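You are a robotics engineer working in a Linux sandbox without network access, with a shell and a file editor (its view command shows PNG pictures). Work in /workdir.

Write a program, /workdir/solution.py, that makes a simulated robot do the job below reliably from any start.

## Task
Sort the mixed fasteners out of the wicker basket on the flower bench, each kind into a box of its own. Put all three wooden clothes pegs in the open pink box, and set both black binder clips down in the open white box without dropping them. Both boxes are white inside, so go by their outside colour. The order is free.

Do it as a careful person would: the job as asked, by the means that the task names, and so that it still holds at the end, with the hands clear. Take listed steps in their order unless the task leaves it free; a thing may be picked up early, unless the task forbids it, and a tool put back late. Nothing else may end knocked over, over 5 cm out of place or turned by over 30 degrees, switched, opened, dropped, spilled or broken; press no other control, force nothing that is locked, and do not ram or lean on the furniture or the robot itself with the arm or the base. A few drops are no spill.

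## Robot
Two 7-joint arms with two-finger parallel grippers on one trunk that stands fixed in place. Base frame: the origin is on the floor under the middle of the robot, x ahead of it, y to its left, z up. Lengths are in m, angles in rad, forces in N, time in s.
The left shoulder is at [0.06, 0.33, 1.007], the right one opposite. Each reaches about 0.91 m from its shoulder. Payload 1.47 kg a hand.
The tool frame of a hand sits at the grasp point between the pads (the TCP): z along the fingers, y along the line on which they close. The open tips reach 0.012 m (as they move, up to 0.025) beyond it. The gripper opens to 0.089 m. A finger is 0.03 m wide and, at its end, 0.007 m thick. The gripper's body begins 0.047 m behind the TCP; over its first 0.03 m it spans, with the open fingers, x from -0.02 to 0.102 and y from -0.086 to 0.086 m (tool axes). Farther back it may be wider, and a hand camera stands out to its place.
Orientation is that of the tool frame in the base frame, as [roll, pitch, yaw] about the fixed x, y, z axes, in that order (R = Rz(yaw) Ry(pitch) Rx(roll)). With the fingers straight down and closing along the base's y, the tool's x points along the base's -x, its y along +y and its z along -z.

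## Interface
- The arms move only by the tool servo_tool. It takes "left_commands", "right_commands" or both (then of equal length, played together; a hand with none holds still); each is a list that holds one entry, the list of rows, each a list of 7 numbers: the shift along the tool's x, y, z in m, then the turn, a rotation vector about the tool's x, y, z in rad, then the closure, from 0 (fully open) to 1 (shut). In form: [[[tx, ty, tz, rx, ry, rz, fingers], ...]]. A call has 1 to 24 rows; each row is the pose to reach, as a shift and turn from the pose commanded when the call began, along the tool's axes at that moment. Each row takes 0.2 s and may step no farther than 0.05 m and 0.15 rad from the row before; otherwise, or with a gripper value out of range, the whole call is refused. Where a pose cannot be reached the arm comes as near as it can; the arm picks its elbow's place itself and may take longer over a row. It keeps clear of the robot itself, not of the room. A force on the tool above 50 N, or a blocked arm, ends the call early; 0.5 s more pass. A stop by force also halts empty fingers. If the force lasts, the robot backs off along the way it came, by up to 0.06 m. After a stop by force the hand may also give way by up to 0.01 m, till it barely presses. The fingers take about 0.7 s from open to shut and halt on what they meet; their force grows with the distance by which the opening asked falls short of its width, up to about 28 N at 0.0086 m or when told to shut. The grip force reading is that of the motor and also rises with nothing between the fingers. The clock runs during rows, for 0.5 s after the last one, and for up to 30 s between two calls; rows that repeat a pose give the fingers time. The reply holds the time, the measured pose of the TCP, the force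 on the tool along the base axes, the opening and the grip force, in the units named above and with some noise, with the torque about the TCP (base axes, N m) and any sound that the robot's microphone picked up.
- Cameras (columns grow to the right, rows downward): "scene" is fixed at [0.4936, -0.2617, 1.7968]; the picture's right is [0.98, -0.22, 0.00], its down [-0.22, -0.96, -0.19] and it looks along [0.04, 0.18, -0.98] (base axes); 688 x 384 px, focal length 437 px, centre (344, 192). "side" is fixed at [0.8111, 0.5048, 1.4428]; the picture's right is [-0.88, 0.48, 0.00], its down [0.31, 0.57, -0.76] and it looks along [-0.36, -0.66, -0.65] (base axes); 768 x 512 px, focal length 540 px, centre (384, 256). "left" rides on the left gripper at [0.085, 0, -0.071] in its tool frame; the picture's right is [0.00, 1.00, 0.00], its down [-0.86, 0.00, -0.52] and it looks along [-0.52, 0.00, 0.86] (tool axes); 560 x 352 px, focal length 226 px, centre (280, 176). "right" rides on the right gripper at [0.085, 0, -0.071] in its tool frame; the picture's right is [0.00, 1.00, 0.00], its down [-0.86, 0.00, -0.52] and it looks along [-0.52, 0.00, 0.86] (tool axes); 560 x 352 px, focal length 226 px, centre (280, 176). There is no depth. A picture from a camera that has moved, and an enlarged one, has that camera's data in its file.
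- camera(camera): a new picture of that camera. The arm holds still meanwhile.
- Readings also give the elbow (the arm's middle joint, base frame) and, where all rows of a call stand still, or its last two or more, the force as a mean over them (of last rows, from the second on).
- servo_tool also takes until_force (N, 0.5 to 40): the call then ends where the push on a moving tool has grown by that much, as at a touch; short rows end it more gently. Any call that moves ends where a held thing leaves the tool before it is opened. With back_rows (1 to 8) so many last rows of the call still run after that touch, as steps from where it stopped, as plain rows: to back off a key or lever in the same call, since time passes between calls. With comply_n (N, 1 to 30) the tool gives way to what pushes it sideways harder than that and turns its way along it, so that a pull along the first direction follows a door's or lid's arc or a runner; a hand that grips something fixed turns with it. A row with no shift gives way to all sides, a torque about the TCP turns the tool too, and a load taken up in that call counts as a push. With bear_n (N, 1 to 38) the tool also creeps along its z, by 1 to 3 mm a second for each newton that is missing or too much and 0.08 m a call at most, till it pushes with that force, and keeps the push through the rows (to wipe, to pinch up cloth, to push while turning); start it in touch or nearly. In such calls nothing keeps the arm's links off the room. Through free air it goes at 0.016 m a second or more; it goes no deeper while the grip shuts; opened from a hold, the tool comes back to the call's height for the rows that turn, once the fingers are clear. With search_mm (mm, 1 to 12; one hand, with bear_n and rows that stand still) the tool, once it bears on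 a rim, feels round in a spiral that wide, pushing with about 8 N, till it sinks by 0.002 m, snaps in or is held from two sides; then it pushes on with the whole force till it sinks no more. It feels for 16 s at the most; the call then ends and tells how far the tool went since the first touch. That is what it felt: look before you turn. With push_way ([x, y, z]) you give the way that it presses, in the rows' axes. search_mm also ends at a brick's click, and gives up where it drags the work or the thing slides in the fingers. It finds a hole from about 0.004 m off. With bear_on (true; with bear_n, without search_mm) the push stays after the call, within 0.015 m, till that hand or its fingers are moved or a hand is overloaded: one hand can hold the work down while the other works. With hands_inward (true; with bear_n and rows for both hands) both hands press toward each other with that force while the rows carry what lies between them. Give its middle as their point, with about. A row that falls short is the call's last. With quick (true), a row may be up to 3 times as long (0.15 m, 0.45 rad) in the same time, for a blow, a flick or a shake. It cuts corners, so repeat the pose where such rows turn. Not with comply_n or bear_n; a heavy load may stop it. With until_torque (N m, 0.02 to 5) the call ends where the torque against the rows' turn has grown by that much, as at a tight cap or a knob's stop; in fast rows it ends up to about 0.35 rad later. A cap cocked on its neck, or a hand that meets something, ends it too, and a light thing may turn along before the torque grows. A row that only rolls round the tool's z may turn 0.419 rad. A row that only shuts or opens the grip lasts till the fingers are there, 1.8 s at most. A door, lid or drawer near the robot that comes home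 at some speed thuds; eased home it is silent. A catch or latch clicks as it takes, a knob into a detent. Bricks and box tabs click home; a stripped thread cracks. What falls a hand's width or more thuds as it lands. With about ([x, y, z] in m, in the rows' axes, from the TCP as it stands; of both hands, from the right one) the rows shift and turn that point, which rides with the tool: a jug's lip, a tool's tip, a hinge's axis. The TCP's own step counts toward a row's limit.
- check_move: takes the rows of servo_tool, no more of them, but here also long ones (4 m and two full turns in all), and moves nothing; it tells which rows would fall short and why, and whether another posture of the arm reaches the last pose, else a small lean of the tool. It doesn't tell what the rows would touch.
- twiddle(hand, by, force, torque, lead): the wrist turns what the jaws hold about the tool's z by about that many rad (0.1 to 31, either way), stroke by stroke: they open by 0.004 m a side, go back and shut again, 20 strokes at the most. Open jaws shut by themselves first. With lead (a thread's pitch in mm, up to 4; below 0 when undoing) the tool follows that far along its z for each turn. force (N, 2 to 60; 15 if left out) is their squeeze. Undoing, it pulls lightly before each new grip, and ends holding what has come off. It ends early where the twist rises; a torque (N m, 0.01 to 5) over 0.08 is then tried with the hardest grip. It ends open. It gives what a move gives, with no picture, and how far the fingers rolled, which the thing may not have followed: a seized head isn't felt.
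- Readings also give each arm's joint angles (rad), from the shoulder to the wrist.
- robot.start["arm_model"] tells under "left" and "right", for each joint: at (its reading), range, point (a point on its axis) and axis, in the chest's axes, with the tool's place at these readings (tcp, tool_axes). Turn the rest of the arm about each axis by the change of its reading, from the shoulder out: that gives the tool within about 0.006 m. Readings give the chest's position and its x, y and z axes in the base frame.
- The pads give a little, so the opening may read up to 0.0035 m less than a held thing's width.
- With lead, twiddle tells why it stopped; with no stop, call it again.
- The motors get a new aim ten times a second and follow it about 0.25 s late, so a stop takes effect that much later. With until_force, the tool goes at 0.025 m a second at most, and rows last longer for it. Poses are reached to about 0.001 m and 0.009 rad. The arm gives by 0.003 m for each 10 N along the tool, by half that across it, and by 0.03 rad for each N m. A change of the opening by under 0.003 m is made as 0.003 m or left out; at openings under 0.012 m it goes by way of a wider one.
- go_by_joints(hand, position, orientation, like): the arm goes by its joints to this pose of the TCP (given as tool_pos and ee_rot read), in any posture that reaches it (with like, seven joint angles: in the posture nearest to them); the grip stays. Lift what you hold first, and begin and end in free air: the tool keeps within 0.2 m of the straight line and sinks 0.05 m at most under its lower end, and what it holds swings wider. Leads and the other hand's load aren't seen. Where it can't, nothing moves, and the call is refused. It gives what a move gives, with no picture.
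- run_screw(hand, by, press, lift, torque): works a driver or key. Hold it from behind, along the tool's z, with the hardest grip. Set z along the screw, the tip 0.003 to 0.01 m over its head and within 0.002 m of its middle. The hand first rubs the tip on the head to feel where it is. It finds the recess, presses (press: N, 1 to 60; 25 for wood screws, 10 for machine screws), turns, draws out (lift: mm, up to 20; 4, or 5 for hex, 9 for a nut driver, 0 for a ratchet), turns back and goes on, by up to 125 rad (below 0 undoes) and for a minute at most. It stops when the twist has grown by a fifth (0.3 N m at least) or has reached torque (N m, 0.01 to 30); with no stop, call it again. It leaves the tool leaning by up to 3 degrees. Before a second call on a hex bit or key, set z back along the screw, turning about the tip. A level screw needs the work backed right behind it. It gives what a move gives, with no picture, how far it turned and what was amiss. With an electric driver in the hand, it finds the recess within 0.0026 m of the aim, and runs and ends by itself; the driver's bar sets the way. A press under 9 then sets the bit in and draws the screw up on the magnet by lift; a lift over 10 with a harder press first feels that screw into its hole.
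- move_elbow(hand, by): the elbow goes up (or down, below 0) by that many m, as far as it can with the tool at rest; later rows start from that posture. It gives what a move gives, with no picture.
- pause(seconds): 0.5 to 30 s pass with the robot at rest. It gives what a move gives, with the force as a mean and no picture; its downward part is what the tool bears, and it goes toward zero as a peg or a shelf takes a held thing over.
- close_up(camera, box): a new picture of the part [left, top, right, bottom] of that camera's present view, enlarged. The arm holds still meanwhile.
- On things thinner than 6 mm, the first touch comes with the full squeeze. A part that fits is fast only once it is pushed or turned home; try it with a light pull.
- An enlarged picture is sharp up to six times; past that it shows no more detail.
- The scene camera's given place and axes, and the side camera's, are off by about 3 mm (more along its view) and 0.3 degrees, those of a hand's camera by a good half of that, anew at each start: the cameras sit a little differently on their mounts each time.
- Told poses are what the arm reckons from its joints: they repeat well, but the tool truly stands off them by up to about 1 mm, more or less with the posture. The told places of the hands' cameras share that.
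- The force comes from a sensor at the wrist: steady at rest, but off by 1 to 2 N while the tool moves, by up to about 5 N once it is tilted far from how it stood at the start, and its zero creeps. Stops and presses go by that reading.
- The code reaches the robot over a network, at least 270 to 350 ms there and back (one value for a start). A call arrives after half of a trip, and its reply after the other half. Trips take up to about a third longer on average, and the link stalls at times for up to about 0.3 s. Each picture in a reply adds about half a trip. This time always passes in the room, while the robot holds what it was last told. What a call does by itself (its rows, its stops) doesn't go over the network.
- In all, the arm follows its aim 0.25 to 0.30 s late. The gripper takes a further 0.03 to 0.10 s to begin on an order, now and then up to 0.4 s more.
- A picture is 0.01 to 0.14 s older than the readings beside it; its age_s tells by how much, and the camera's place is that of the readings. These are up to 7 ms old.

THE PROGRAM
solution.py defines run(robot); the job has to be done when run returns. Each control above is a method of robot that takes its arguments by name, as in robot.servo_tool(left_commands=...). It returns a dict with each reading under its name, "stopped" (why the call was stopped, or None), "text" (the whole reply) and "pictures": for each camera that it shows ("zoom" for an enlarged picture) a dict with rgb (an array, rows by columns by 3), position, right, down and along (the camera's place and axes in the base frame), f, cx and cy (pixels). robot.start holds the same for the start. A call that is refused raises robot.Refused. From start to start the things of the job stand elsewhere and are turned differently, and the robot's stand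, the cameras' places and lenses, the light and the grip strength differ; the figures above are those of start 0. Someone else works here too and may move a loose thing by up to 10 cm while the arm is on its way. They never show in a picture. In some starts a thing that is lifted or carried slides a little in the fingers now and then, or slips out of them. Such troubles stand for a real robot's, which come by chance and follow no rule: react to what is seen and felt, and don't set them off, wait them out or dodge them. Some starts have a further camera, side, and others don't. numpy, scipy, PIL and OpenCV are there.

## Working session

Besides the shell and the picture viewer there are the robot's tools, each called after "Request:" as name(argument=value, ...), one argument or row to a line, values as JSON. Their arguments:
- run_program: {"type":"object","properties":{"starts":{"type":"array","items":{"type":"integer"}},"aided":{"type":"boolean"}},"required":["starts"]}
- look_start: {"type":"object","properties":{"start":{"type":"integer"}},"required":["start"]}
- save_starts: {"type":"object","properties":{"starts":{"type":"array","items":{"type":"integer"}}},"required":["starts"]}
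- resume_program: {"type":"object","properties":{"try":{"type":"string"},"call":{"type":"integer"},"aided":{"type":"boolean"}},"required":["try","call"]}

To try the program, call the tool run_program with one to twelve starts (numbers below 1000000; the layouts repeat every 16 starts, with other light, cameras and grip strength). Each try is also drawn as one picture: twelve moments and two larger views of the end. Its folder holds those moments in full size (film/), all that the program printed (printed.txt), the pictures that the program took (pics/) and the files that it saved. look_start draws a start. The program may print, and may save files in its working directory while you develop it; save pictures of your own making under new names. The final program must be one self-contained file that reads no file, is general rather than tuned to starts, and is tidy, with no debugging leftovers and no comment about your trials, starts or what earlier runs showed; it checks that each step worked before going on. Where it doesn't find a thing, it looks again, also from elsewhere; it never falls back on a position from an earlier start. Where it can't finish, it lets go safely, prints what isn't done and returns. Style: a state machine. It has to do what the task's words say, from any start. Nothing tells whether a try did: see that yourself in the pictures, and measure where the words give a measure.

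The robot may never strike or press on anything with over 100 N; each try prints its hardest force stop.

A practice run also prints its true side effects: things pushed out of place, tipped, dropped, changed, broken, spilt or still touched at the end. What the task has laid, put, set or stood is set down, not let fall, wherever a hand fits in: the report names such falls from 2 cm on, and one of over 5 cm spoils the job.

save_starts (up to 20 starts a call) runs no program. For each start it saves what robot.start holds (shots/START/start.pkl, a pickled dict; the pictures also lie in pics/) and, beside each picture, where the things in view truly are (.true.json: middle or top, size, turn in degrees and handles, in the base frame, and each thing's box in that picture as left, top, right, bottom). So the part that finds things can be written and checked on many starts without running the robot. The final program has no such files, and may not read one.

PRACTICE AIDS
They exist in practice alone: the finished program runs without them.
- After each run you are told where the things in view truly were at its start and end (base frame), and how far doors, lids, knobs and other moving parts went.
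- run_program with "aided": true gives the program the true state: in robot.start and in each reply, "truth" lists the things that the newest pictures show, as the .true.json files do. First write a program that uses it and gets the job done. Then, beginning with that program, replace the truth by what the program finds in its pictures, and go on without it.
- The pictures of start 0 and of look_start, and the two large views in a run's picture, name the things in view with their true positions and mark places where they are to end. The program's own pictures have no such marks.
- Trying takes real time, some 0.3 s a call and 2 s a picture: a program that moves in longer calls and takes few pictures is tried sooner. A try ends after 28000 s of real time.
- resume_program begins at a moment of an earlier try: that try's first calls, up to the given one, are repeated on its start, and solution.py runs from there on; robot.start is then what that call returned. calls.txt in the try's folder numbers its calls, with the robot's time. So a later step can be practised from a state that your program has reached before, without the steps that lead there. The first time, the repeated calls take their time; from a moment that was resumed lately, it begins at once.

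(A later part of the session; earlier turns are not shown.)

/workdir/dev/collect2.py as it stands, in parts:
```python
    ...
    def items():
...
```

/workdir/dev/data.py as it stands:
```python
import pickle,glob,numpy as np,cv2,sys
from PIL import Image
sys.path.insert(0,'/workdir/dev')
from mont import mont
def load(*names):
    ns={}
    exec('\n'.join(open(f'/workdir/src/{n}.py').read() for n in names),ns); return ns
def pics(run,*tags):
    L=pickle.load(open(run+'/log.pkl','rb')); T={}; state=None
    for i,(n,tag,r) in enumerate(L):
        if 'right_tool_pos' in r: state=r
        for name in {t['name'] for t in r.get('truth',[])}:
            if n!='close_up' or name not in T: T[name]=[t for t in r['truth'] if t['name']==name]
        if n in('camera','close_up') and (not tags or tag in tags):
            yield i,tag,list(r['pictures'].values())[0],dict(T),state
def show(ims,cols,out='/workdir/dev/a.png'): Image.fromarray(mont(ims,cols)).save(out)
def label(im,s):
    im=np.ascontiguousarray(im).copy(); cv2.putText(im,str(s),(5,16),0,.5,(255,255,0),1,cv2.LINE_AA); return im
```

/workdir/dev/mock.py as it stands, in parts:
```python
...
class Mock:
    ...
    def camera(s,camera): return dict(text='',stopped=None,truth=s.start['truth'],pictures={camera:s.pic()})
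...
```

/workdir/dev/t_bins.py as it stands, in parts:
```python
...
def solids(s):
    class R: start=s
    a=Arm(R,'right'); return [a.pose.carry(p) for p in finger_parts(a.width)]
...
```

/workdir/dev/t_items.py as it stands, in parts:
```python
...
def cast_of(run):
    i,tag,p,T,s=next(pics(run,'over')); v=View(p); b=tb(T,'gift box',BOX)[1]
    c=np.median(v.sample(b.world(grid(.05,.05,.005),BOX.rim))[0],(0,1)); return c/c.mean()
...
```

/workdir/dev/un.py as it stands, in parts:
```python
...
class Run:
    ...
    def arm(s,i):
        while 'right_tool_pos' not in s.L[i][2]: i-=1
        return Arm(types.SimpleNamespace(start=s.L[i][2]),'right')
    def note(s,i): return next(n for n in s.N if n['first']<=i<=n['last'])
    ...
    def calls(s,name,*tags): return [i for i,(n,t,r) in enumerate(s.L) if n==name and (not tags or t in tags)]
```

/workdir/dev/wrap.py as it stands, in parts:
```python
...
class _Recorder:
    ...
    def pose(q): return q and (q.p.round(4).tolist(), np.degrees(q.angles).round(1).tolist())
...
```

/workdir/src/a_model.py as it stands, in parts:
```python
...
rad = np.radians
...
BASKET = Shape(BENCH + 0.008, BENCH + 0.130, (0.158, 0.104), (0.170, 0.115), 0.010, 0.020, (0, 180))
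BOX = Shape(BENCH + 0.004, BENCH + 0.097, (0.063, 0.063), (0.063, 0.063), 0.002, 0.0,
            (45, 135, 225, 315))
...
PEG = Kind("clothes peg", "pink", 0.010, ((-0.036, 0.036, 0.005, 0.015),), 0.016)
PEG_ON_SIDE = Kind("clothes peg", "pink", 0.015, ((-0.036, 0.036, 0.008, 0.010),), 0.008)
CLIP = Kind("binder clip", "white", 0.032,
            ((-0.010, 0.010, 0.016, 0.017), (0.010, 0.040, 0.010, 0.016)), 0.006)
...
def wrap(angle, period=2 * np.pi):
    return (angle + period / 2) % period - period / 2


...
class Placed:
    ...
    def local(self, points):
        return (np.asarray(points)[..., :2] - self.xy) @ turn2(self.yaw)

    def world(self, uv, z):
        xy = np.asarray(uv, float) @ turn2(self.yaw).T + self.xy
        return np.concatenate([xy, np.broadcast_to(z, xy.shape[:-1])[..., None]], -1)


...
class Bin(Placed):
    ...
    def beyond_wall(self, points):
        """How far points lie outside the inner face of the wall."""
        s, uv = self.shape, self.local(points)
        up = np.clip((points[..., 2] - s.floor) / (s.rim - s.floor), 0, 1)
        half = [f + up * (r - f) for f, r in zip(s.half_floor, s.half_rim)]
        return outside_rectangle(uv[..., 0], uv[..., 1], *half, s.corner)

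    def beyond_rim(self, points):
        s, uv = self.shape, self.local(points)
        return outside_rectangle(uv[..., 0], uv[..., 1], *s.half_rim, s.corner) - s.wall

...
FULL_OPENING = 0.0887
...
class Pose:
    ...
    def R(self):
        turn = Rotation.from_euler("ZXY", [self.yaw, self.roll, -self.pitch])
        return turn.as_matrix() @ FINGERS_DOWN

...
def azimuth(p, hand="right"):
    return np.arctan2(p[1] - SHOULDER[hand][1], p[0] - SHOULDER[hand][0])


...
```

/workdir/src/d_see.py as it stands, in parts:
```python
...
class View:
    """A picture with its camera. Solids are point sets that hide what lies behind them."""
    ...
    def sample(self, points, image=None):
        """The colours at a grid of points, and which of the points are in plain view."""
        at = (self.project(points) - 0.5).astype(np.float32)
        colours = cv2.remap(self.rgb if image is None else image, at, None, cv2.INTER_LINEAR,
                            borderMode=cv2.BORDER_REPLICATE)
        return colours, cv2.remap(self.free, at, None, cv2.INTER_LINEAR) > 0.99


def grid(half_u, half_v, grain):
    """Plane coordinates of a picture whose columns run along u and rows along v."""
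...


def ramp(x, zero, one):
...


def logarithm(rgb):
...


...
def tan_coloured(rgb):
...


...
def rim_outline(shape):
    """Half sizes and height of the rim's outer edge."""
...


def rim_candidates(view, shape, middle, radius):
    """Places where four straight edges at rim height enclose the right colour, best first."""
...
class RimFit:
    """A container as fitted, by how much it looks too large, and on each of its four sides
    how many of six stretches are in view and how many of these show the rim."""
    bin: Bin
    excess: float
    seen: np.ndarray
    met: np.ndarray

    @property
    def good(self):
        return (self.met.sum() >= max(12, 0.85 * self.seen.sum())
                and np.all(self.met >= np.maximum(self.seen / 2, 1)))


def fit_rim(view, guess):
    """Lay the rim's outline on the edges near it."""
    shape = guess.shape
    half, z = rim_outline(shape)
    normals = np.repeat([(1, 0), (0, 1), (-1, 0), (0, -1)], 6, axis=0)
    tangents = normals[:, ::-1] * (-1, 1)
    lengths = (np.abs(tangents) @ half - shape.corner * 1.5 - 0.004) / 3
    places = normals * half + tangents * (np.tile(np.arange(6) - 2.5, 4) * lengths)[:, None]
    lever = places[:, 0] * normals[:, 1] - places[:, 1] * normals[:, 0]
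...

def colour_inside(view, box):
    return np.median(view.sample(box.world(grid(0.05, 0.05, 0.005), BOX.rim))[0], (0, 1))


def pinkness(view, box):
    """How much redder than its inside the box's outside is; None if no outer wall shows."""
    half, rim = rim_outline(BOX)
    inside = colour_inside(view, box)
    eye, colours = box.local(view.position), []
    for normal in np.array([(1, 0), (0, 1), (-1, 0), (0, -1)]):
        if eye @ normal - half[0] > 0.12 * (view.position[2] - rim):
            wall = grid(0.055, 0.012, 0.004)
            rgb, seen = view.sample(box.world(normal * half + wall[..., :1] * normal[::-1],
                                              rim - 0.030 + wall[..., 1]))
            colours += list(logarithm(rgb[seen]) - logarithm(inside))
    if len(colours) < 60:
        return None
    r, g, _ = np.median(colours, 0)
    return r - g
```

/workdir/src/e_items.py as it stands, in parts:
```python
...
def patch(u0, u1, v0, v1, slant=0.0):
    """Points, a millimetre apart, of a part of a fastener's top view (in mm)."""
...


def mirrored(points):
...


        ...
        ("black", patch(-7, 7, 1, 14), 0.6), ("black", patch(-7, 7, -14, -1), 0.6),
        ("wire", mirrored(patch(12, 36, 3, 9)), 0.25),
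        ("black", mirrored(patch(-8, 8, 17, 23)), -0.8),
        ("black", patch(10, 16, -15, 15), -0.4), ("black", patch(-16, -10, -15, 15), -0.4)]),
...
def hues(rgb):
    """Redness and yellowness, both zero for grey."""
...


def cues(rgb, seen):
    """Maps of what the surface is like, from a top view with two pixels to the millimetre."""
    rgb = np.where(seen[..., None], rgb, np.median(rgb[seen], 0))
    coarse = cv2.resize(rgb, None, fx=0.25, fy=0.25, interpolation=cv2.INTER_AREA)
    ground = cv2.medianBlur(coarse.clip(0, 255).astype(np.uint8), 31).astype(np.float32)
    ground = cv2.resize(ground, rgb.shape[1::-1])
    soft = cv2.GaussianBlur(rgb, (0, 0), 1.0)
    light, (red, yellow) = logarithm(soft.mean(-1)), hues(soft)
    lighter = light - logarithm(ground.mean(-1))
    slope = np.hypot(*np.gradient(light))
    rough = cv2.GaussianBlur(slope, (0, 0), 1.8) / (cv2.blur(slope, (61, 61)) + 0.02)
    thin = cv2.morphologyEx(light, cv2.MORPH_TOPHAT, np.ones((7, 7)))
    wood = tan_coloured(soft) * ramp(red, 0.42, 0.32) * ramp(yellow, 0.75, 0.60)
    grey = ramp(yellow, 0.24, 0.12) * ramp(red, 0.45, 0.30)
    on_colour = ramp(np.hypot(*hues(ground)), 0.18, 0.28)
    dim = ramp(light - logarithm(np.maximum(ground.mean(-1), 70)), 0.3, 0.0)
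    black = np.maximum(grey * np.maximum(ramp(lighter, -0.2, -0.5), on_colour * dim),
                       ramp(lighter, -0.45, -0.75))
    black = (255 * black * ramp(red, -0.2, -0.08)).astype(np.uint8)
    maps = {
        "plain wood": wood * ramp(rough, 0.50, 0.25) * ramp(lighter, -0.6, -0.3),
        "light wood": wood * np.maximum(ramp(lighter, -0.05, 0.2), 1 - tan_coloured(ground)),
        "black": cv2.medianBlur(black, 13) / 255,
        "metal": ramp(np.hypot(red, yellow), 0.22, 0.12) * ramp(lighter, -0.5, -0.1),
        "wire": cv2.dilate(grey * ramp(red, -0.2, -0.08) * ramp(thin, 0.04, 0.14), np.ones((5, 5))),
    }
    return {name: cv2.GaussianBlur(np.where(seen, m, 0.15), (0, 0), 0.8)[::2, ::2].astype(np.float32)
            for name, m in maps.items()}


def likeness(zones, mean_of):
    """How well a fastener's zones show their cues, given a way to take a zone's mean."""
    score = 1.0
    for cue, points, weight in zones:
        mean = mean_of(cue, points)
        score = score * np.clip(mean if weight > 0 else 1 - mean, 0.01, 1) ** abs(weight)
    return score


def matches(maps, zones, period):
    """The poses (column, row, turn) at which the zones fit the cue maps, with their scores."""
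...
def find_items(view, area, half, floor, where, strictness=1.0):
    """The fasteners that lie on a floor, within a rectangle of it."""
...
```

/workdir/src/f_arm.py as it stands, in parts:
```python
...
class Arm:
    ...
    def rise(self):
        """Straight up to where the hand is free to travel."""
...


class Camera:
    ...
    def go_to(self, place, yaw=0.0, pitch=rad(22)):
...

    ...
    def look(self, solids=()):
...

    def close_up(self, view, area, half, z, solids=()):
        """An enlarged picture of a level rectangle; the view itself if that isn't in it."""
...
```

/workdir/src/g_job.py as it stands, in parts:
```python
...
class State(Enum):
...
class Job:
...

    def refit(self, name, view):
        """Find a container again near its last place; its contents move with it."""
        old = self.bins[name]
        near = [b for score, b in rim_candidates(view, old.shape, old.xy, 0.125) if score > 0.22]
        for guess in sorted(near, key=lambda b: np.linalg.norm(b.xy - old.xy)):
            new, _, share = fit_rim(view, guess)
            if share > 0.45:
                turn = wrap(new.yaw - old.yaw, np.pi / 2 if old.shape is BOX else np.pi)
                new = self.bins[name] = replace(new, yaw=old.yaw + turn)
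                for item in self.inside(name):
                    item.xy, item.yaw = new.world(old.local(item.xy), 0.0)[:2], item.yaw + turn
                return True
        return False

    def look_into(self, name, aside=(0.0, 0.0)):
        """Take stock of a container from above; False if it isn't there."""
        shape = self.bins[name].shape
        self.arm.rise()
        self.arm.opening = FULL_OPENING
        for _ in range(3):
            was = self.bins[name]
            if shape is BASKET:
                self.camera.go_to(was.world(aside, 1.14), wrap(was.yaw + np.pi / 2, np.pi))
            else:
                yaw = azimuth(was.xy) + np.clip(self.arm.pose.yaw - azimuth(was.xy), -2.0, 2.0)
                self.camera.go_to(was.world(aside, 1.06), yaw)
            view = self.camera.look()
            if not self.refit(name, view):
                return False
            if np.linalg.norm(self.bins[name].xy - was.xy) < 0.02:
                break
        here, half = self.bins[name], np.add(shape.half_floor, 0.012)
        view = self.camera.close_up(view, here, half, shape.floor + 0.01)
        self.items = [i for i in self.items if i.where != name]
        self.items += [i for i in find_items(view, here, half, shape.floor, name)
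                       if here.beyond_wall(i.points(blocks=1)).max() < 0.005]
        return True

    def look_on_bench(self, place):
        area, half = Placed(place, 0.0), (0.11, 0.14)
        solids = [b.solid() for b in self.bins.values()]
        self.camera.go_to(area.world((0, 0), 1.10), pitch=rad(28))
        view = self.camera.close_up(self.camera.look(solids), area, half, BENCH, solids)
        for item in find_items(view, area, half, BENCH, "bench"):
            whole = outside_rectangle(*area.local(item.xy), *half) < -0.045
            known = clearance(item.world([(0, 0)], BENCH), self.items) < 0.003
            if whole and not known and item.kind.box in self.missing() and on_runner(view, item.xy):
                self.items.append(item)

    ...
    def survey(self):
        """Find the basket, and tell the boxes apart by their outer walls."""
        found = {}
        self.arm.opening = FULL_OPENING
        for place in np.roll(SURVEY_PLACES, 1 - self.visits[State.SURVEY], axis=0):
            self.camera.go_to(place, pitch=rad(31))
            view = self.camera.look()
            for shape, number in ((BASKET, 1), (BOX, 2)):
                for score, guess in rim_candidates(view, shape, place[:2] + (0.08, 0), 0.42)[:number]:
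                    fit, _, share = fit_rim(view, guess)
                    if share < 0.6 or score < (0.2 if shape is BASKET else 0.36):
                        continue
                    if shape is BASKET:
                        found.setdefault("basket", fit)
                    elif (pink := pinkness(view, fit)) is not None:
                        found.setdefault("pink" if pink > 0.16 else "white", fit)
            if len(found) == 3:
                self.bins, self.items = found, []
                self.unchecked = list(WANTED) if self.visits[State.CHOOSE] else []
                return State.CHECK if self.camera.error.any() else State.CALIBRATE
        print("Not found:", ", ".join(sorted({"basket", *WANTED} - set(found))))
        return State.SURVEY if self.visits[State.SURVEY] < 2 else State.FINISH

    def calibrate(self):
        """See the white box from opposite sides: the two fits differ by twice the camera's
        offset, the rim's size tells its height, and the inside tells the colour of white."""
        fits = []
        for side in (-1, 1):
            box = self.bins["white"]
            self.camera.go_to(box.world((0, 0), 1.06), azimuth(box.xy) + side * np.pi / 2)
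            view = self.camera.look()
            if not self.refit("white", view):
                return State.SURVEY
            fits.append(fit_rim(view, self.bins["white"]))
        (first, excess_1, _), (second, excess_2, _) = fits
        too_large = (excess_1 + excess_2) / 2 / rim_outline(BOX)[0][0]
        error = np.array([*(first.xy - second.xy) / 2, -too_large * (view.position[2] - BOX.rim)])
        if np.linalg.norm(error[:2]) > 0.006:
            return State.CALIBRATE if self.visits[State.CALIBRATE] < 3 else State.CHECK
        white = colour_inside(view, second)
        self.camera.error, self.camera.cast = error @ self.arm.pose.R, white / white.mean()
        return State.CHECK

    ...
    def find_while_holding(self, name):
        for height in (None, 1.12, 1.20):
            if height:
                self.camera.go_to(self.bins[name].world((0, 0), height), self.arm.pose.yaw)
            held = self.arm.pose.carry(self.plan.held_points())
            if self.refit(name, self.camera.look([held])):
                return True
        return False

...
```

View /workdir/dev/a.png

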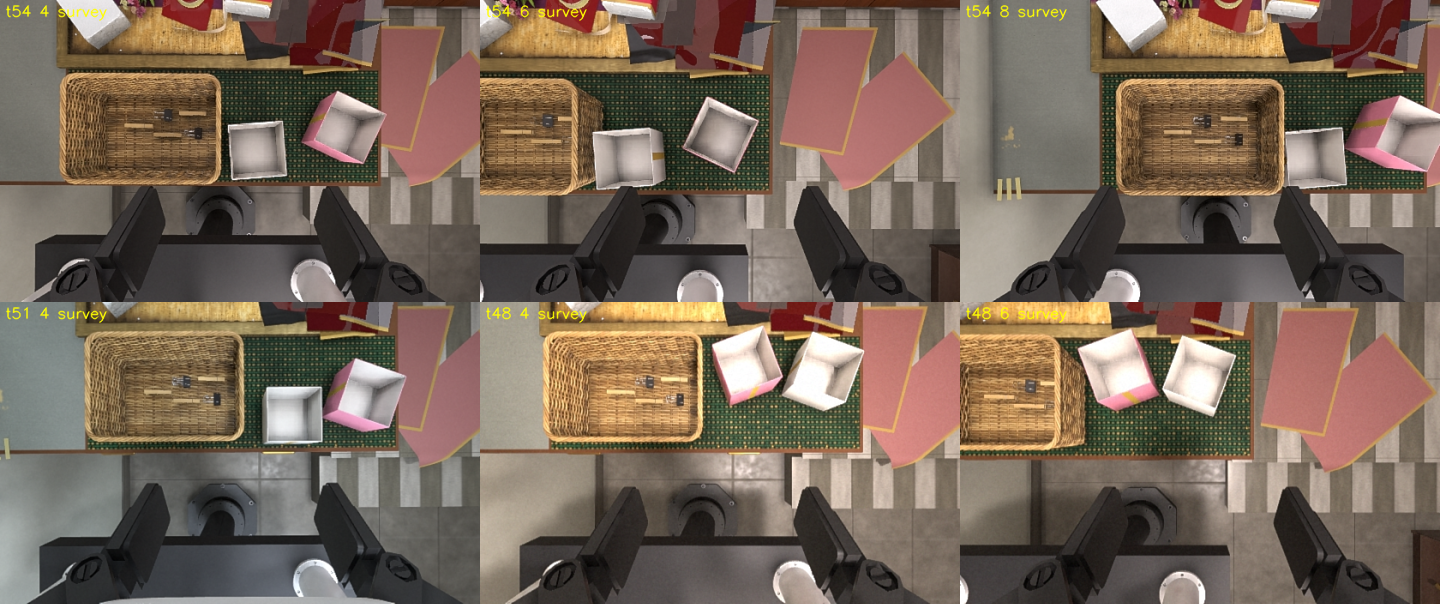

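```bash
cd /workdir; python3 - <<'E'
p='src/d_see.py'; s=open(p).read()
old=s[s.index('    @property\n    def good'):s.index('def fit_rim')]
s=s.replace(old,'''    @property
    def plausible(self):
        return self.met.sum() >= max(14, 0.6 * self.seen.sum())

    @property
    def certain(self):
        return (self.met.sum() >= max(12, 0.85 * self.seen.sum())
                and np.all(self.met >= np.maximum(self.seen / 2, 1)))


''')
s=s.replace('''def colour_inside(''','''def find_again(view, old):
    """A fit of a known container, which may have been moved; None if it doesn't show."""
    unmoved = fit_rim(view, old)
    if unmoved.certain:
        return unmoved
    for _, guess in rim_candidates(view, old.shape, old.xy, 0.125)[:3]:
        if (moved := fit_rim(view, guess)).certain:
            return moved
    return unmoved if unmoved.plausible and np.linalg.norm(unmoved.bin.xy - old.xy) < 0.006 else None


def colour_inside(''')
old=s[s.index('def pinkness'):]
s=s.replace(old,'''def pinkness(view, box, basket):
    """How much redder than its inside the box's outside is; None if no outer wall shows."""
    half, rim = rim_outline(BOX)
    inside, wall = colour_inside(view, box), grid(0.055, 0.012, 0.004)
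    eye, colours = box.local(view.position), []
    for normal in np.array([(1, 0), (0, 1), (-1, 0), (0, -1)]):
        if eye @ normal - half[0] > 0.12 * (view.position[2] - rim):
            points = box.world(normal * half + wall[..., :1] * normal[::-1], rim - 0.03 + wall[..., 1])
            rays = view.position - points
            at_basket_rim = points + rays * (BASKET.rim - points[..., 2:]) / rays[..., 2:]
            rgb, seen = view.sample(points)
            seen &= basket.beyond_rim(at_basket_rim) > 0.01
            colours += list(logarithm(rgb[seen]) - logarithm(inside))
    if len(colours) < 60:
        return None
    r, g, _ = np.median(colours, 0)
    return r - g
''')
open(p,'w').write(s)

p='src/e_items.py'; s=open(p).read()
s=s.replace('''    wood = tan_coloured(soft) * ramp(red, 0.42, 0.32) * ramp(yellow, 0.75, 0.60)
    grey = ramp(yellow, 0.24, 0.12) * ramp(red, 0.45, 0.30)
    on_colour = ramp(np.hypot(*hues(ground)), 0.18, 0.28)
''','''    on_colour = ramp(np.hypot(*hues(ground)), 0.18, 0.28)
    overexposed = on_colour * ramp(soft[..., 1], 215, 230)
    wood = tan_coloured(soft) * ramp(red, 0.42, 0.32) * ramp(yellow, 0.75, 0.60)
    wood = np.maximum(wood, overexposed)
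    grey = ramp(yellow, 0.24, 0.12) * ramp(red, 0.45, 0.30)
''')
open(p,'w').write(s)

p='src/g_job.py'; s=open(p).read()
old=s[s.index('    def refit('):s.index('    def look_on_bench')]
s=s.replace(old,'''    def refit(self, name, view):
        """Find a container again; its contents move with it. Gives the fit, or None."""
        old = self.bins[name]
        fit = find_again(view, old)
        if fit:
            turn = wrap(fit.bin.yaw - old.yaw, np.pi / 2 if old.shape is BOX else np.pi)
            new = self.bins[name] = replace(fit.bin, yaw=old.yaw + turn)
            for item in self.inside(name):
                item.xy, item.yaw = new.world(old.local(item.xy), 0.0)[:2], item.yaw + turn
        return fit

    def stand_over(self, name, aside=(0.0, 0.0), higher=0.0):
        """Bring the camera to where it sees a container's whole rim."""
        it = self.bins[name]
        if it.shape is BASKET:
            self.camera.go_to(it.world(aside, 1.14 + higher), wrap(it.yaw + np.pi / 2, np.pi))
        else:
            turn = np.clip(self.arm.pose.yaw - azimuth(it.xy), -2.0, 2.0)
            self.camera.go_to(it.world(aside, 1.06 + higher), azimuth(it.xy) + turn)

    def look_into(self, name, aside=(0.0, 0.0)):
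        """Take stock of a container from above; False if it isn't there."""
        self.arm.rise()
        self.arm.opening = FULL_OPENING
        for _ in range(3):
            was = self.bins[name]
            self.stand_over(name, aside)
            view = self.camera.look()
            if not self.refit(name, view):
                return False
            if np.linalg.norm(self.bins[name].xy - was.xy) < 0.02:
                break
        here = self.bins[name]
        half, floor = np.add(here.shape.half_floor, 0.012), here.shape.floor
        view = self.camera.close_up(view, here, half, floor + 0.01)
        self.items = [i for i in self.items if i.where != name]
        self.items += [i for i in find_items(view, here, half, floor, name)
                       if here.beyond_wall(i.points(blocks=1)).max() < 0.005]
        return True

''')
old=s[s.index('            for shape, number in ((BASKET, 1)'):s.index('            if len(found) == 3:')]
s=s.replace(old,'''            for basket in find_containers(view, BASKET, 1):
                found.setdefault("basket", basket)
            for box in find_containers(view, BOX, 2) if found else ():
                is_new = all(np.linalg.norm(box.xy - b.xy) > 0.1 for b in found.values())
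                if is_new and (pink := pinkness(view, box, found["basket"])) is not None:
                    found.setdefault("pink" if pink > 0.16 else "white", box)
''')
old=s[s.index('            if not self.refit("white", view):'):s.index('        if np.linalg.norm(error[:2]) > 0.006')]
s=s.replace(old,'''            fits.append(self.refit("white", view))
            if not fits[-1]:
                return State.SURVEY
        first, second = fits
        too_large = (first.excess + second.excess) / 2 / rim_outline(BOX)[0][0]
        error = np.array([*(first.bin.xy - second.bin.xy) / 2,
                          -too_large * (view.position[2] - BOX.rim)])
''')
s=s.replace("white = colour_inside(view, second)","white = colour_inside(view, second.bin)")
s=s.replace('''        for height in (None, 1.12, 1.20):
            if height:
                self.camera.go_to(self.bins[name].world((0, 0), height), self.arm.pose.yaw)
''','''        for higher in (None, 0.06, 0.14):
            if higher:
                self.stand_over(name, higher=higher)
''')
open(p,'w').write(s)

p='src/d_see.py'; s=open(p).read()
s=s.replace('''def find_again(''','''def find_containers(view, shape, number):
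    """The containers of a shape, up to that number, that show in a picture from high above."""
    found = []
    for score, guess in rim_candidates(view, shape, view.position[:2] + (0.08, 0), 0.42)[:number]:
        fit = fit_rim(view, guess)
        if score > 0.25 and fit.certain or score > 0.36 and fit.plausible:
            found.append(fit.bin)
    return found


def find_again(''')
open(p,'w').write(s)
E
cd dev; cat > t_un_items.py <<'E'
"""Detector scores on the container zooms of unaided runs."""
from un import *
from multiprocessing import Pool
cv2.setNumThreads(1)
NAME={PEG:'P',PEG_ON_SIDE:'V',CLIP:'C'}
def setup(R,i):
    v=R.view(i); k=min(R.bins,key=lambda k:np.linalg.norm(R.bins[k].xy-v.position[:2])); n=R.note(i)
    b=find_again(R.view(i-1),Bin(np.array(n['bins'][k][0]),rad(n['bins'][k][1]),R.bins[k].shape)); return v,k,b and b.bin
def one(a):
    name,only=a; R=Run(name); out=[]
    for i in R.calls('close_up','check','inspect','count'):
        v=R.view(i); k=min(R.bins,key=lambda k:np.linalg.norm(R.bins[k].xy-v.position[:2]))
        if k not in only: continue
        v,k,b=setup(R,i)
        if b is None: out.append((name[-2:],i,k,None)); continue
        F=[f for f in find_items(v,b,np.add(b.shape.half_floor,.012),b.shape.floor,k,.5) if b.beyond_wall(f.points(blocks=1)).max()<.005]
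        out.append((name[-2:],i,k,[(NAME[f.kind],round(float(f.score),2),round(np.degrees(f.yaw))) for f in F]))
    return out
if __name__=='__main__':
    names=[(p.split('/')[-1],sys.argv[1]) for a in sys.argv[2:] for p in sorted(glob.glob('/workdir/runs/'+a+'*'))]
    with Pool(2) as p: O=p.map(one,names)
    for o in O: print(o[0][0],' | '.join(f"{i}{k[0]} "+(' '.join(f'{a}{s}'+(f'@{y}' if k=='white' else '') for a,s,y in F) if F is not None else 'NOFIT') for _,i,k,F in o))
E
python3 t_un_items.py white,basket 013 014
```

```text
50 12b P0.92 P0.92 P0.88 C0.81 C0.78 C0.18 | 34b P0.91 P0.91 C0.84 C0.75 | 56b P0.92 C0.8 C0.77 V0.34 | 77w C0.72@45 | 80b P0.92 C0.81 | 104b C0.84 | 117w C0.75@45 | 123b C0.78 V0.34 V0.33 | 144w C0.78@45 C0.68@-136 | 147b  | 153w C0.75@44 C0.38@134
48 14b P0.96 P0.9 P0.86 C0.8 C0.77 | 36b P0.95 P0.85 C0.76 C0.74 P0.28 | 58b P0.86 C0.77 C0.76 | 79w C0.51@25 | 82b P0.85 C0.8 | 103w C0.87@25 C0.84@119 | 106b P0.93 | 112w C0.85@118 C0.69@23 | 193b  | 199w C0.87@118 C0.69@24
49 14b P0.95 P0.94 P0.84 C0.78 C0.78 | 38b P0.94 P0.92 C0.77 C0.74 | 49b P0.96 P0.94 C0.8 C0.76 | 73b P0.92 C0.78 C0.73 | 94w C0.45@55 | 97b P0.95 C0.8 | 121b C0.77 | 159b C0.82
51 12b P0.96 P0.89 P0.88 C0.81 C0.77 P0.31 | 34b P0.95 P0.92 C0.76 C0.75 | 56b P0.96 C0.77 C0.74 | 77w C0.53@46 | 80b P0.95 C0.76 | 104b C0.75 | 126w C0.86@45 C0.79@-132 | 129b  | 135w C0.86@45 C0.66@-129
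52 12b P0.95 P0.89 P0.88 C0.79 C0.74 | 34b P0.93 P0.88 C0.8 C0.75 | 58b P0.91 C0.81 C0.76 | 79w C0.86@86 | 82b P0.91 C0.77 | 106b C0.75 | 128w C0.91@85 C0.72@86 | 131b  | 137w C0.8@82 C0.6@-90
53 14b P0.92 P0.9 P0.87 C0.81 C0.75 | 36b P0.93 P0.89 C0.79 C0.77 | 58b P0.94 C0.8 C0.76 | 79w C0.71@62 | 82b P0.9 C0.76 | 106b C0.78 | 128w C0.91@61 C0.74@63 | 131b  | 137w C0.88@60 C0.66@-115
54 16b P0.92 P0.9 P0.9 C0.84 C0.77 | 38b P0.93 P0.93 C0.83 C0.76 | 60b P0.92 C0.85 C0.77 | 81w C0.83@138 | 84b P0.91 C0.81 | 108b C0.82 | 129w C0.9@139 C0.7@140 | 132b  | 138w C0.88@139 C0.69@-38
55 14b P0.95 P0.9 P0.87 C0.8 C0.79 P0.26 | 36b P0.96 P0.93 C0.83 C0.8 | 58b P0.93 C0.82 C0.76 | 79w C0.64@38 | 82b P0.95 C0.79 | 106b C0.84 | 127w C0.85@38 C0.83@-50 | 130b  | 136w C0.82@38 C0.73@-49
56 14b P0.94 P0.93 P0.89 C0.73 C0.7 | 36b P0.96 P0.93 C0.75 C0.71 | 60b P0.95 C0.72 C0.67 | 81w C0.38@32 | 84b P0.96 C0.71 | 108b C0.67 | 129w C0.8@31 C0.8@-58 | 132b  | 138w C0.83@-56 C0.72@31
```

```bash
cd /workdir/dev; cat > t_un_maps.py <<'E'
from t_un_items import *
ims=[]
for a in sys.argv[2:]:
    name,i=a.split(':'); R=Run(name); v,k,b=setup(R,int(i)); h=np.add(b.shape.half_floor,.012)
    rgb,seen=v.sample(b.world(grid(*np.round(h,3),.0005),b.shape.floor+.008)); M=cues(rgb,seen)
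    ims.append(label(rgb.clip(0,255).astype(np.uint8),a[-7:]))
    m=np.stack([M[n] for n in (sys.argv[1].split(',')*3)[:3]],-1); ims.append(cv2.resize((m*255).clip(0,255).astype(np.uint8),rgb.shape[1::-1]))
show(ims,4)
E
python3 t_un_maps.py black,wire,wire 013_start50:153 014_start56:81 014_start49:94 014_start48:79 014_start52:128 014_start54:129
```

```text
(no output)
```

View /workdir/dev/a.png

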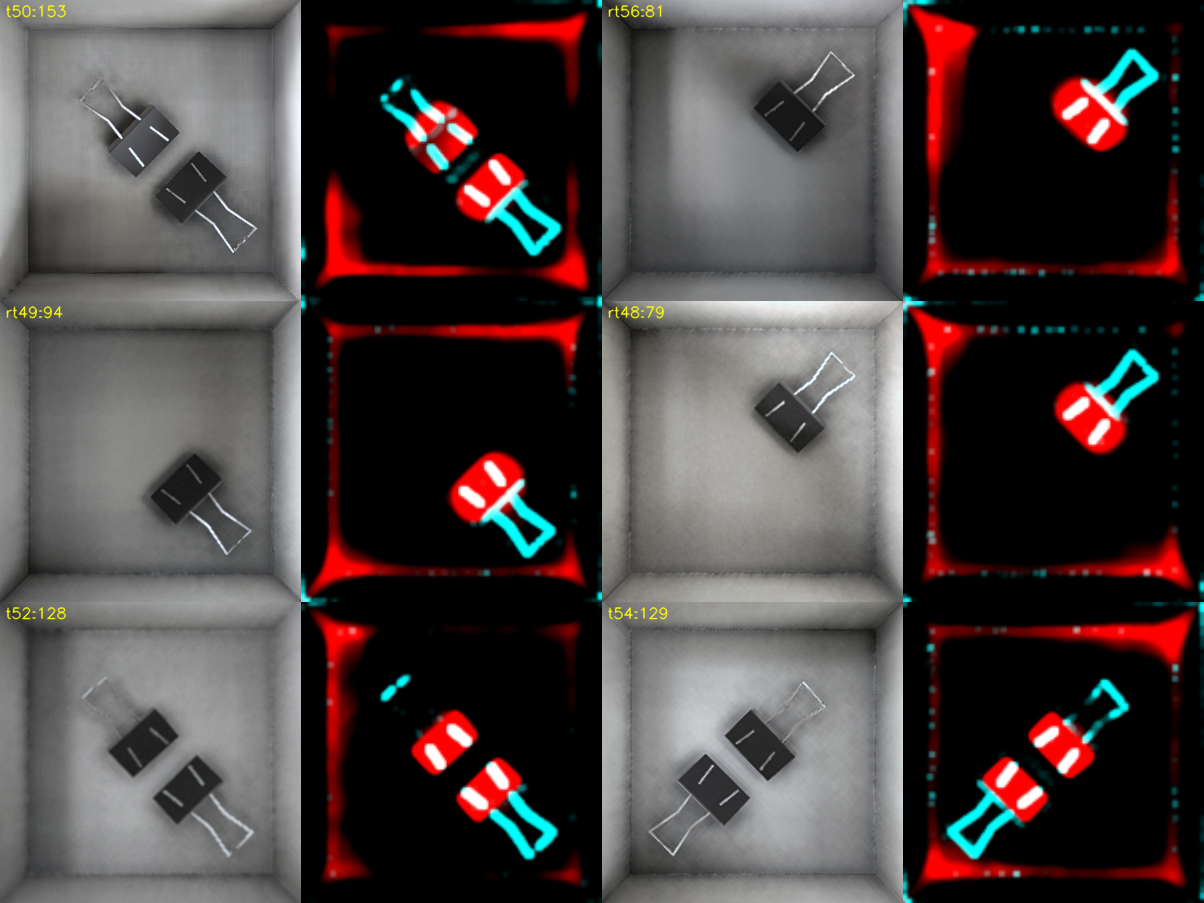

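```bash
cd /workdir; cp src/e_items.py /tmp/e_items_old.py; cd dev; (python3 t_items.py basketz hoverz afterz benchz > /tmp/old_items.txt 2>&1); cat /tmp/old_items.txt | cut -c1-200
```

```text
142 time 3.4791514823134517
P 210 score pct [0.53 0.83 0.89 0.92] err mean [-0.2 -0.1] p95 [4.8 4.6 1.9] | false [0.63, 0.56, 0.53, 0.53, 0.53, 0.52, 0.52, 0.5]
V 24 score pct [0.71 0.74 0.85 0.89] err mean [-0.4 -1. ] p95 [3.8 6.9 5.3] | false [0.41, 0.41, 0.41, 0.4, 0.36, 0.35, 0.35, 0.35]
C 170 score pct [0.36 0.45 0.64 0.72] err mean [2.1 0.4] p95 [5.5 5.  3.7] | false [0.4, 0.39, 0.38, 0.36, 0.35, 0.35, 0.35, 0.34]
44
012_start40 148 benchz C C 0.36 -0.15 -4.92 10.22
012_start41 122 benchz - P 0.63 715.45 -386.58 0.0
012_start43 67 basketz C C 0.42 2.64 -0.37 -1.34
012_start43 82 basketz C C 0.42 2.74 0.3 -3.6
012_start43 124 basketz C C 0.42 1.99 0.46 -2.5
012_start43 121 basketz C C 0.43 2.31 -0.26 -1.68
012_start43 103 basketz C C 0.43 2.24 -0.14 -1.78
012_start43 100 basketz C C 0.44 2.51 -0.5 -0.91
012_start40 70 hoverz C C 0.44 5.25 -2.11 8.57
012_start40 118 hoverz C C 0.44 4.81 1.48 -4.25
012_start40 136 hoverz - P 0.56 473.79 49.15 0.0
012_start43 85 basketz C C 0.46 2.04 0.47 -2.68
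012_start43 141 benchz - P 0.53 574.49 -584.88 0.0
012_start41 56 hoverz - P 0.53 525.0 17.0 0.0
012_start43 141 benchz - P 0.53 707.21 -337.28 0.0
012_start41 25 hoverz - P 0.52 568.36 5.5 0.0
```

```bash
cd /workdir/dev; cat > t_maps.py <<'E'
from t_items import *
ims=[]
for a in sys.argv[2:]:
    run,idx=a.split(':'); run=glob.glob('/workdir/runs/*'+run)[-1]
    i,tag,p,T,s=[x for x in pics(run) if x[0]==int(idx)][0]
    v=View(p,solids(s),0,cast_of(run))
    d=v.axes[2]+v.axes[0]*(280-v.centre[0])/v.f+v.axes[1]*(p['rgb'].shape[0]/2-v.centre[1])/v.f; mid=(v.position+d*(.755-v.position[2])/d[2])[:2]
    rgb,seen=v.sample(Placed(mid,-np.pi/2).world(grid(.09,.07,.0005),.76)); M=cues(rgb,seen)
    ims.append(label(rgb.clip(0,255).astype(np.uint8),a))
    m=np.stack([M[n] for n in (sys.argv[1].split(',')*3)[:3]],-1)
    ims.append(cv2.resize((m*255).clip(0,255).astype(np.uint8),rgb.shape[1::-1]))
show(ims,4)
E
python3 t_maps.py "black,plain wood,wire" 012_start40:136 012_start41:56 012_start41:25 012_start43:67 012_start40:70 012_start40:148
```

```text
(no output)
```

View /workdir/dev/a.png

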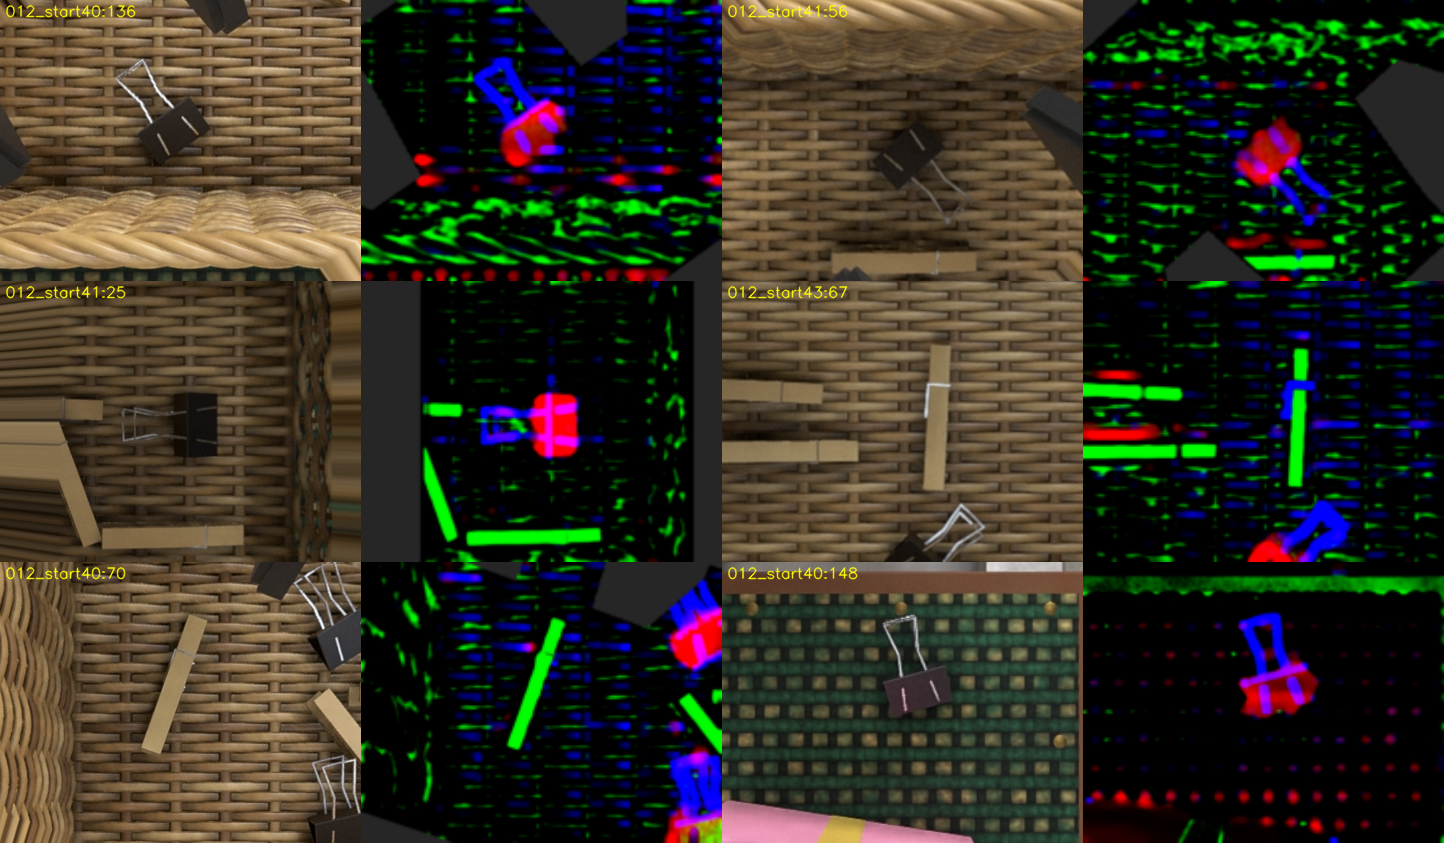

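```bash
cd /workdir; python3 - <<'E'
p='src/e_items.py'; s=open(p).read()
old=s[s.index('    black = np.maximum(grey *'):s.index('    black = (255')]
s=s.replace(old,'''    darkest = cv2.erode(cv2.medianBlur(lighter.astype(np.float32), 5), np.ones((29, 29)))
    black = np.where(on_colour > 0,
                     np.maximum(grey * np.maximum(ramp(lighter, -0.2, -0.5), on_colour * dim),
                                ramp(lighter, -0.45, -0.75)),
                     ramp(lighter / np.minimum(darkest, -0.4), 0.4, 0.6))
''')
s=s.replace('''    thin = cv2.morphologyEx(light, cv2.MORPH_TOPHAT, np.ones((7, 7)))
    on_colour = ramp(np.hypot(*hues(ground)), 0.18, 0.28)
''','''    on_colour = ramp(np.hypot(*hues(ground)), 0.18, 0.28)
    thin = (cv2.morphologyEx(light, cv2.MORPH_TOPHAT, np.ones((7, 7)))
            + (1 - on_colour) * cv2.morphologyEx(light, cv2.MORPH_BLACKHAT, np.ones((7, 7))))
''')
open(p,'w').write(s)
E
cd dev; python3 t_un_items.py white,pink 013 014 | sed 's/ | [0-9]*p P0.[6-9][0-9]*\( P0.[6-9][0-9]*\)* |/ |/g';  python3 t_un_maps.py black,wire,wire 013_start50:153 014_start56:81 014_start49:94 014_start48:79 014_start52:128 014_start54:129
```

```text
50 31p P0.83 | 77w C0.94@45 | 101p P0.9 P0.88 P0.87 C0.37 | 117w C0.95@45 | 120p P0.9 P0.88 P0.83 C0.4 | 144w C0.94@45 C0.76@-136 | 153w C0.87@43 C0.51@-137 C0.33@16
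48 33p P0.91 | 55p P0.94 P0.81 C0.34 | 79w C0.87@25 | 103w C0.94@25 C0.9@118 | 109p P0.92 P0.62 C0.34 C0.18 | 112w C0.92@118 C0.86@23 C0.29@-12 | 190p P0.95 P0.89 P0.83 C0.18 | 196p P0.9 P0.9 P0.87 C0.23 | 199w C0.93@118 C0.86@23 C0.34@-15
49 35p P0.91 C0.31 | 70p P0.93 P0.92 C0.38 | 94w C0.87@56 | 118p P0.93 P0.92 P0.92
51 31p P0.89 C0.26 | 77w C0.92@46 C0.34@-98 | 101p P0.92 P0.89 P0.86 C0.37 | 126w C0.94@45 C0.91@-132 | 132p P0.92 P0.9 P0.88 C0.35 | 135w C0.95@45 C0.77@-129
52 31p P0.87 | 79w C0.96@85 | 128w C0.95@85 C0.81@86 | 137w C0.9@82 C0.8@-91
53 33p P0.86 C0.39 | 55p P0.87 P0.86 C0.31 | 79w C0.93@61 | 128w C0.95@61 C0.84@62 | 134p P0.94 P0.93 P0.87 C0.29 | 137w C0.96@60 C0.84@-115
54 35p P0.9 | 81w C0.92@139 | 105p P0.91 P0.9 P0.89 C0.25 | 129w C0.93@140 C0.8@-39 | 135p P0.92 P0.9 P0.9 C0.24 | 138w C0.95@140 C0.85@-38
55 33p P0.89 C0.41 | 79w C0.92@37 | 103p P0.93 P0.92 P0.89 C0.18 | 127w C0.95@37 C0.92@-50 | 136w C0.95@37 C0.91@-49
56 33p P0.87 | 81w C0.81@31 | 105p P0.91 P0.89 P0.81 C0.2 | 129w C0.94@-57 C0.92@31 C0.33@-25 | 135p P0.95 P0.94 P0.92 C0.2 | 138w C0.94@31 C0.92@-56 C0.31@62
```

View /workdir/dev/a.png

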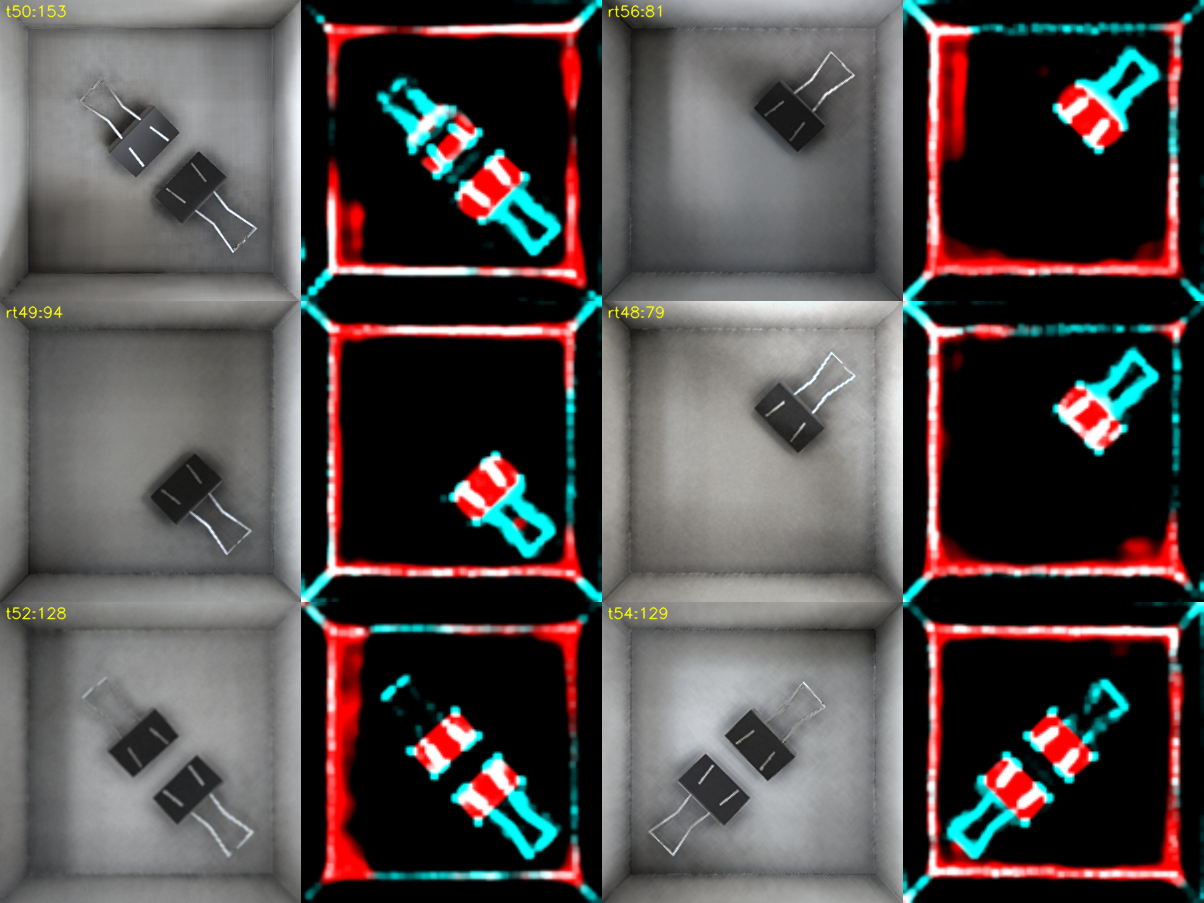

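```bash
cd /workdir; python3 - <<'E'
p='src/e_items.py'; s=open(p).read()
old=s[s.index('def cues('):s.index('def likeness')]
s=s.replace(old,'''def cues(rgb, seen):
    """Maps of what the surface is like, from a top view with two pixels to the millimetre."""
    rgb = np.where(seen[..., None], rgb, np.median(rgb[seen], 0))
    coarse = cv2.resize(rgb, None, fx=0.25, fy=0.25, interpolation=cv2.INTER_AREA)
    ground = cv2.medianBlur(coarse.clip(0, 255).astype(np.uint8), 31).astype(np.float32)
    ground = cv2.resize(ground, rgb.shape[1::-1])
    on_colour = ramp(np.hypot(*hues(ground)), 0.18, 0.28)

    soft = cv2.GaussianBlur(rgb, (0, 0), 1.0)
    light, (red, yellow) = logarithm(soft.mean(-1)), hues(soft)
    lighter = light - logarithm(ground.mean(-1))
    slope = np.hypot(*np.gradient(light))
    rough = cv2.GaussianBlur(slope, (0, 0), 1.8) / (cv2.blur(slope, (61, 61)) + 0.02)
    thin = cv2.morphologyEx(light, cv2.MORPH_TOPHAT, np.ones((7, 7)))

    overexposed = on_colour * ramp(soft[..., 1], 215, 230)
    wood = tan_coloured(soft) * ramp(red, 0.42, 0.32) * ramp(yellow, 0.75, 0.60)
    wood = np.maximum(wood, overexposed)
    grey, not_green = ramp(yellow, 0.24, 0.12) * ramp(red, 0.45, 0.30), ramp(red, -0.2, -0.08)

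    dim = ramp(light - logarithm(np.maximum(ground.mean(-1), 70)), 0.3, 0.0)
    black_on_colour = np.maximum(grey * np.maximum(ramp(lighter, -0.2, -0.5), on_colour * dim),
                                 ramp(lighter, -0.45, -0.75))
    darkest_near = cv2.erode(cv2.medianBlur(lighter.astype(np.float32), 5), np.ones((21, 21)))
    black_on_white = ramp(lighter / np.minimum(darkest_near, -0.4), 0.35, 0.55) * (1 - wood)
    black = np.where(on_colour > 0, black_on_colour, black_on_white) * not_green

    maps = {
        "plain wood": wood * ramp(rough, 0.50, 0.25) * ramp(lighter, -0.6, -0.3),
        "light wood": wood * np.maximum(ramp(lighter, -0.05, 0.2), 1 - tan_coloured(ground)),
        "black": cv2.medianBlur((255 * black).astype(np.uint8), 13) / 255,
        "edge": np.maximum(cv2.dilate(ramp(slope, 0.025, 0.06), np.ones((7, 7))), on_colour),
        "metal": ramp(np.hypot(red, yellow), 0.22, 0.12) * ramp(lighter, -0.5, -0.1),
        "wire": cv2.dilate(grey * not_green * ramp(thin, 0.04, 0.14), np.ones((5, 5))),
    }
    return {name: cv2.GaussianBlur(np.where(seen, m, 0.15), (0, 0), 0.8)[::2, ::2].astype(np.float32)
            for name, m in maps.items()}


''')
s=s.replace('''        ("wire", mirrored(patch(12, 36, 3, 9)), 0.25),
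''','''        *[("edge", side, 0.3) for side in (
            patch(-6, 6, 16, 16), patch(-6, 6, -16, -16), patch(-9, -9, -13, 13))],
        ("wire", mirrored(patch(12, 36, 3, 9)), 0.25),
''')
open(p,'w').write(s)
E
cd dev; python3 t_un_items.py white,pink 013 014 | sed 's/ | [0-9]*p P0.[6-9][0-9]*\( P0.[6-9][0-9]*\)* |/ |/g';  python3 t_items.py basketz hoverz afterz benchz | head -5 | cut -c1-200
```

```text
50 31p P0.83 | 77w C0.9@45 | 117w C0.91@45 | 120p P0.9 P0.88 P0.83 C0.19 | 144w C0.89@45 C0.67@-136 | 150p P0.89 P0.88 P0.88 C0.17 | 153w C0.79@43 C0.48@-137
48 33p P0.91 | 79w C0.72@25 | 103w C0.92@25 C0.87@119 | 112w C0.87@118 C0.79@23 | 196p P0.9 P0.9 P0.87 | 199w C0.88@118 C0.79@24
49 35p P0.91 | 70p P0.93 P0.92 C0.18 | 94w C0.74@56 | 118p P0.93 P0.92 P0.92 C0.18
51 31p P0.89 | 77w C0.8@46 | 101p P0.92 P0.89 P0.86 C0.21 C0.18 | 126w C0.91@46 C0.83@-131 | 132p P0.92 P0.9 P0.88 C0.18 | 135w C0.91@45 C0.68@-129
52 31p P0.87 | 79w C0.93@86 | 128w C0.94@85 C0.77@86 | 137w C0.82@82 C0.71@-91
53 33p P0.86 | 79w C0.9@61 | 128w C0.94@61 C0.79@63 | 137w C0.93@60 C0.74@-115
54 35p P0.9 | 81w C0.88@139 | 129w C0.9@139 C0.76@141 | 138w C0.88@139 C0.8@-38
55 33p P0.89 | 79w C0.86@38 | 127w C0.91@38 C0.86@-50 | 136w C0.91@38 C0.83@-50
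56 33p P0.87 | 81w C0.65@32 | 129w C0.86@-57 C0.86@31 C0.17@-29 | 138w C0.87@31 C0.86@-56
142 time 4.0074946040838535
P 210 score pct [0.53 0.83 0.89 0.92] err mean [-0.2 -0.1] p95 [4.8 4.6 1.9] | false [0.63, 0.56, 0.53, 0.53, 0.53, 0.52, 0.52, 0.5]
V 24 score pct [0.71 0.74 0.85 0.89] err mean [-0.4 -1. ] p95 [3.8 6.9 5.3] | false [0.41, 0.41, 0.41, 0.4, 0.36, 0.35, 0.35, 0.35]
C 170 score pct [0.35 0.45 0.64 0.73] err mean [2.1 0.4] p95 [5.5 5.  3.7] | false [0.43, 0.38, 0.38, 0.37, 0.31, 0.27, 0.25, 0.25]
42
```

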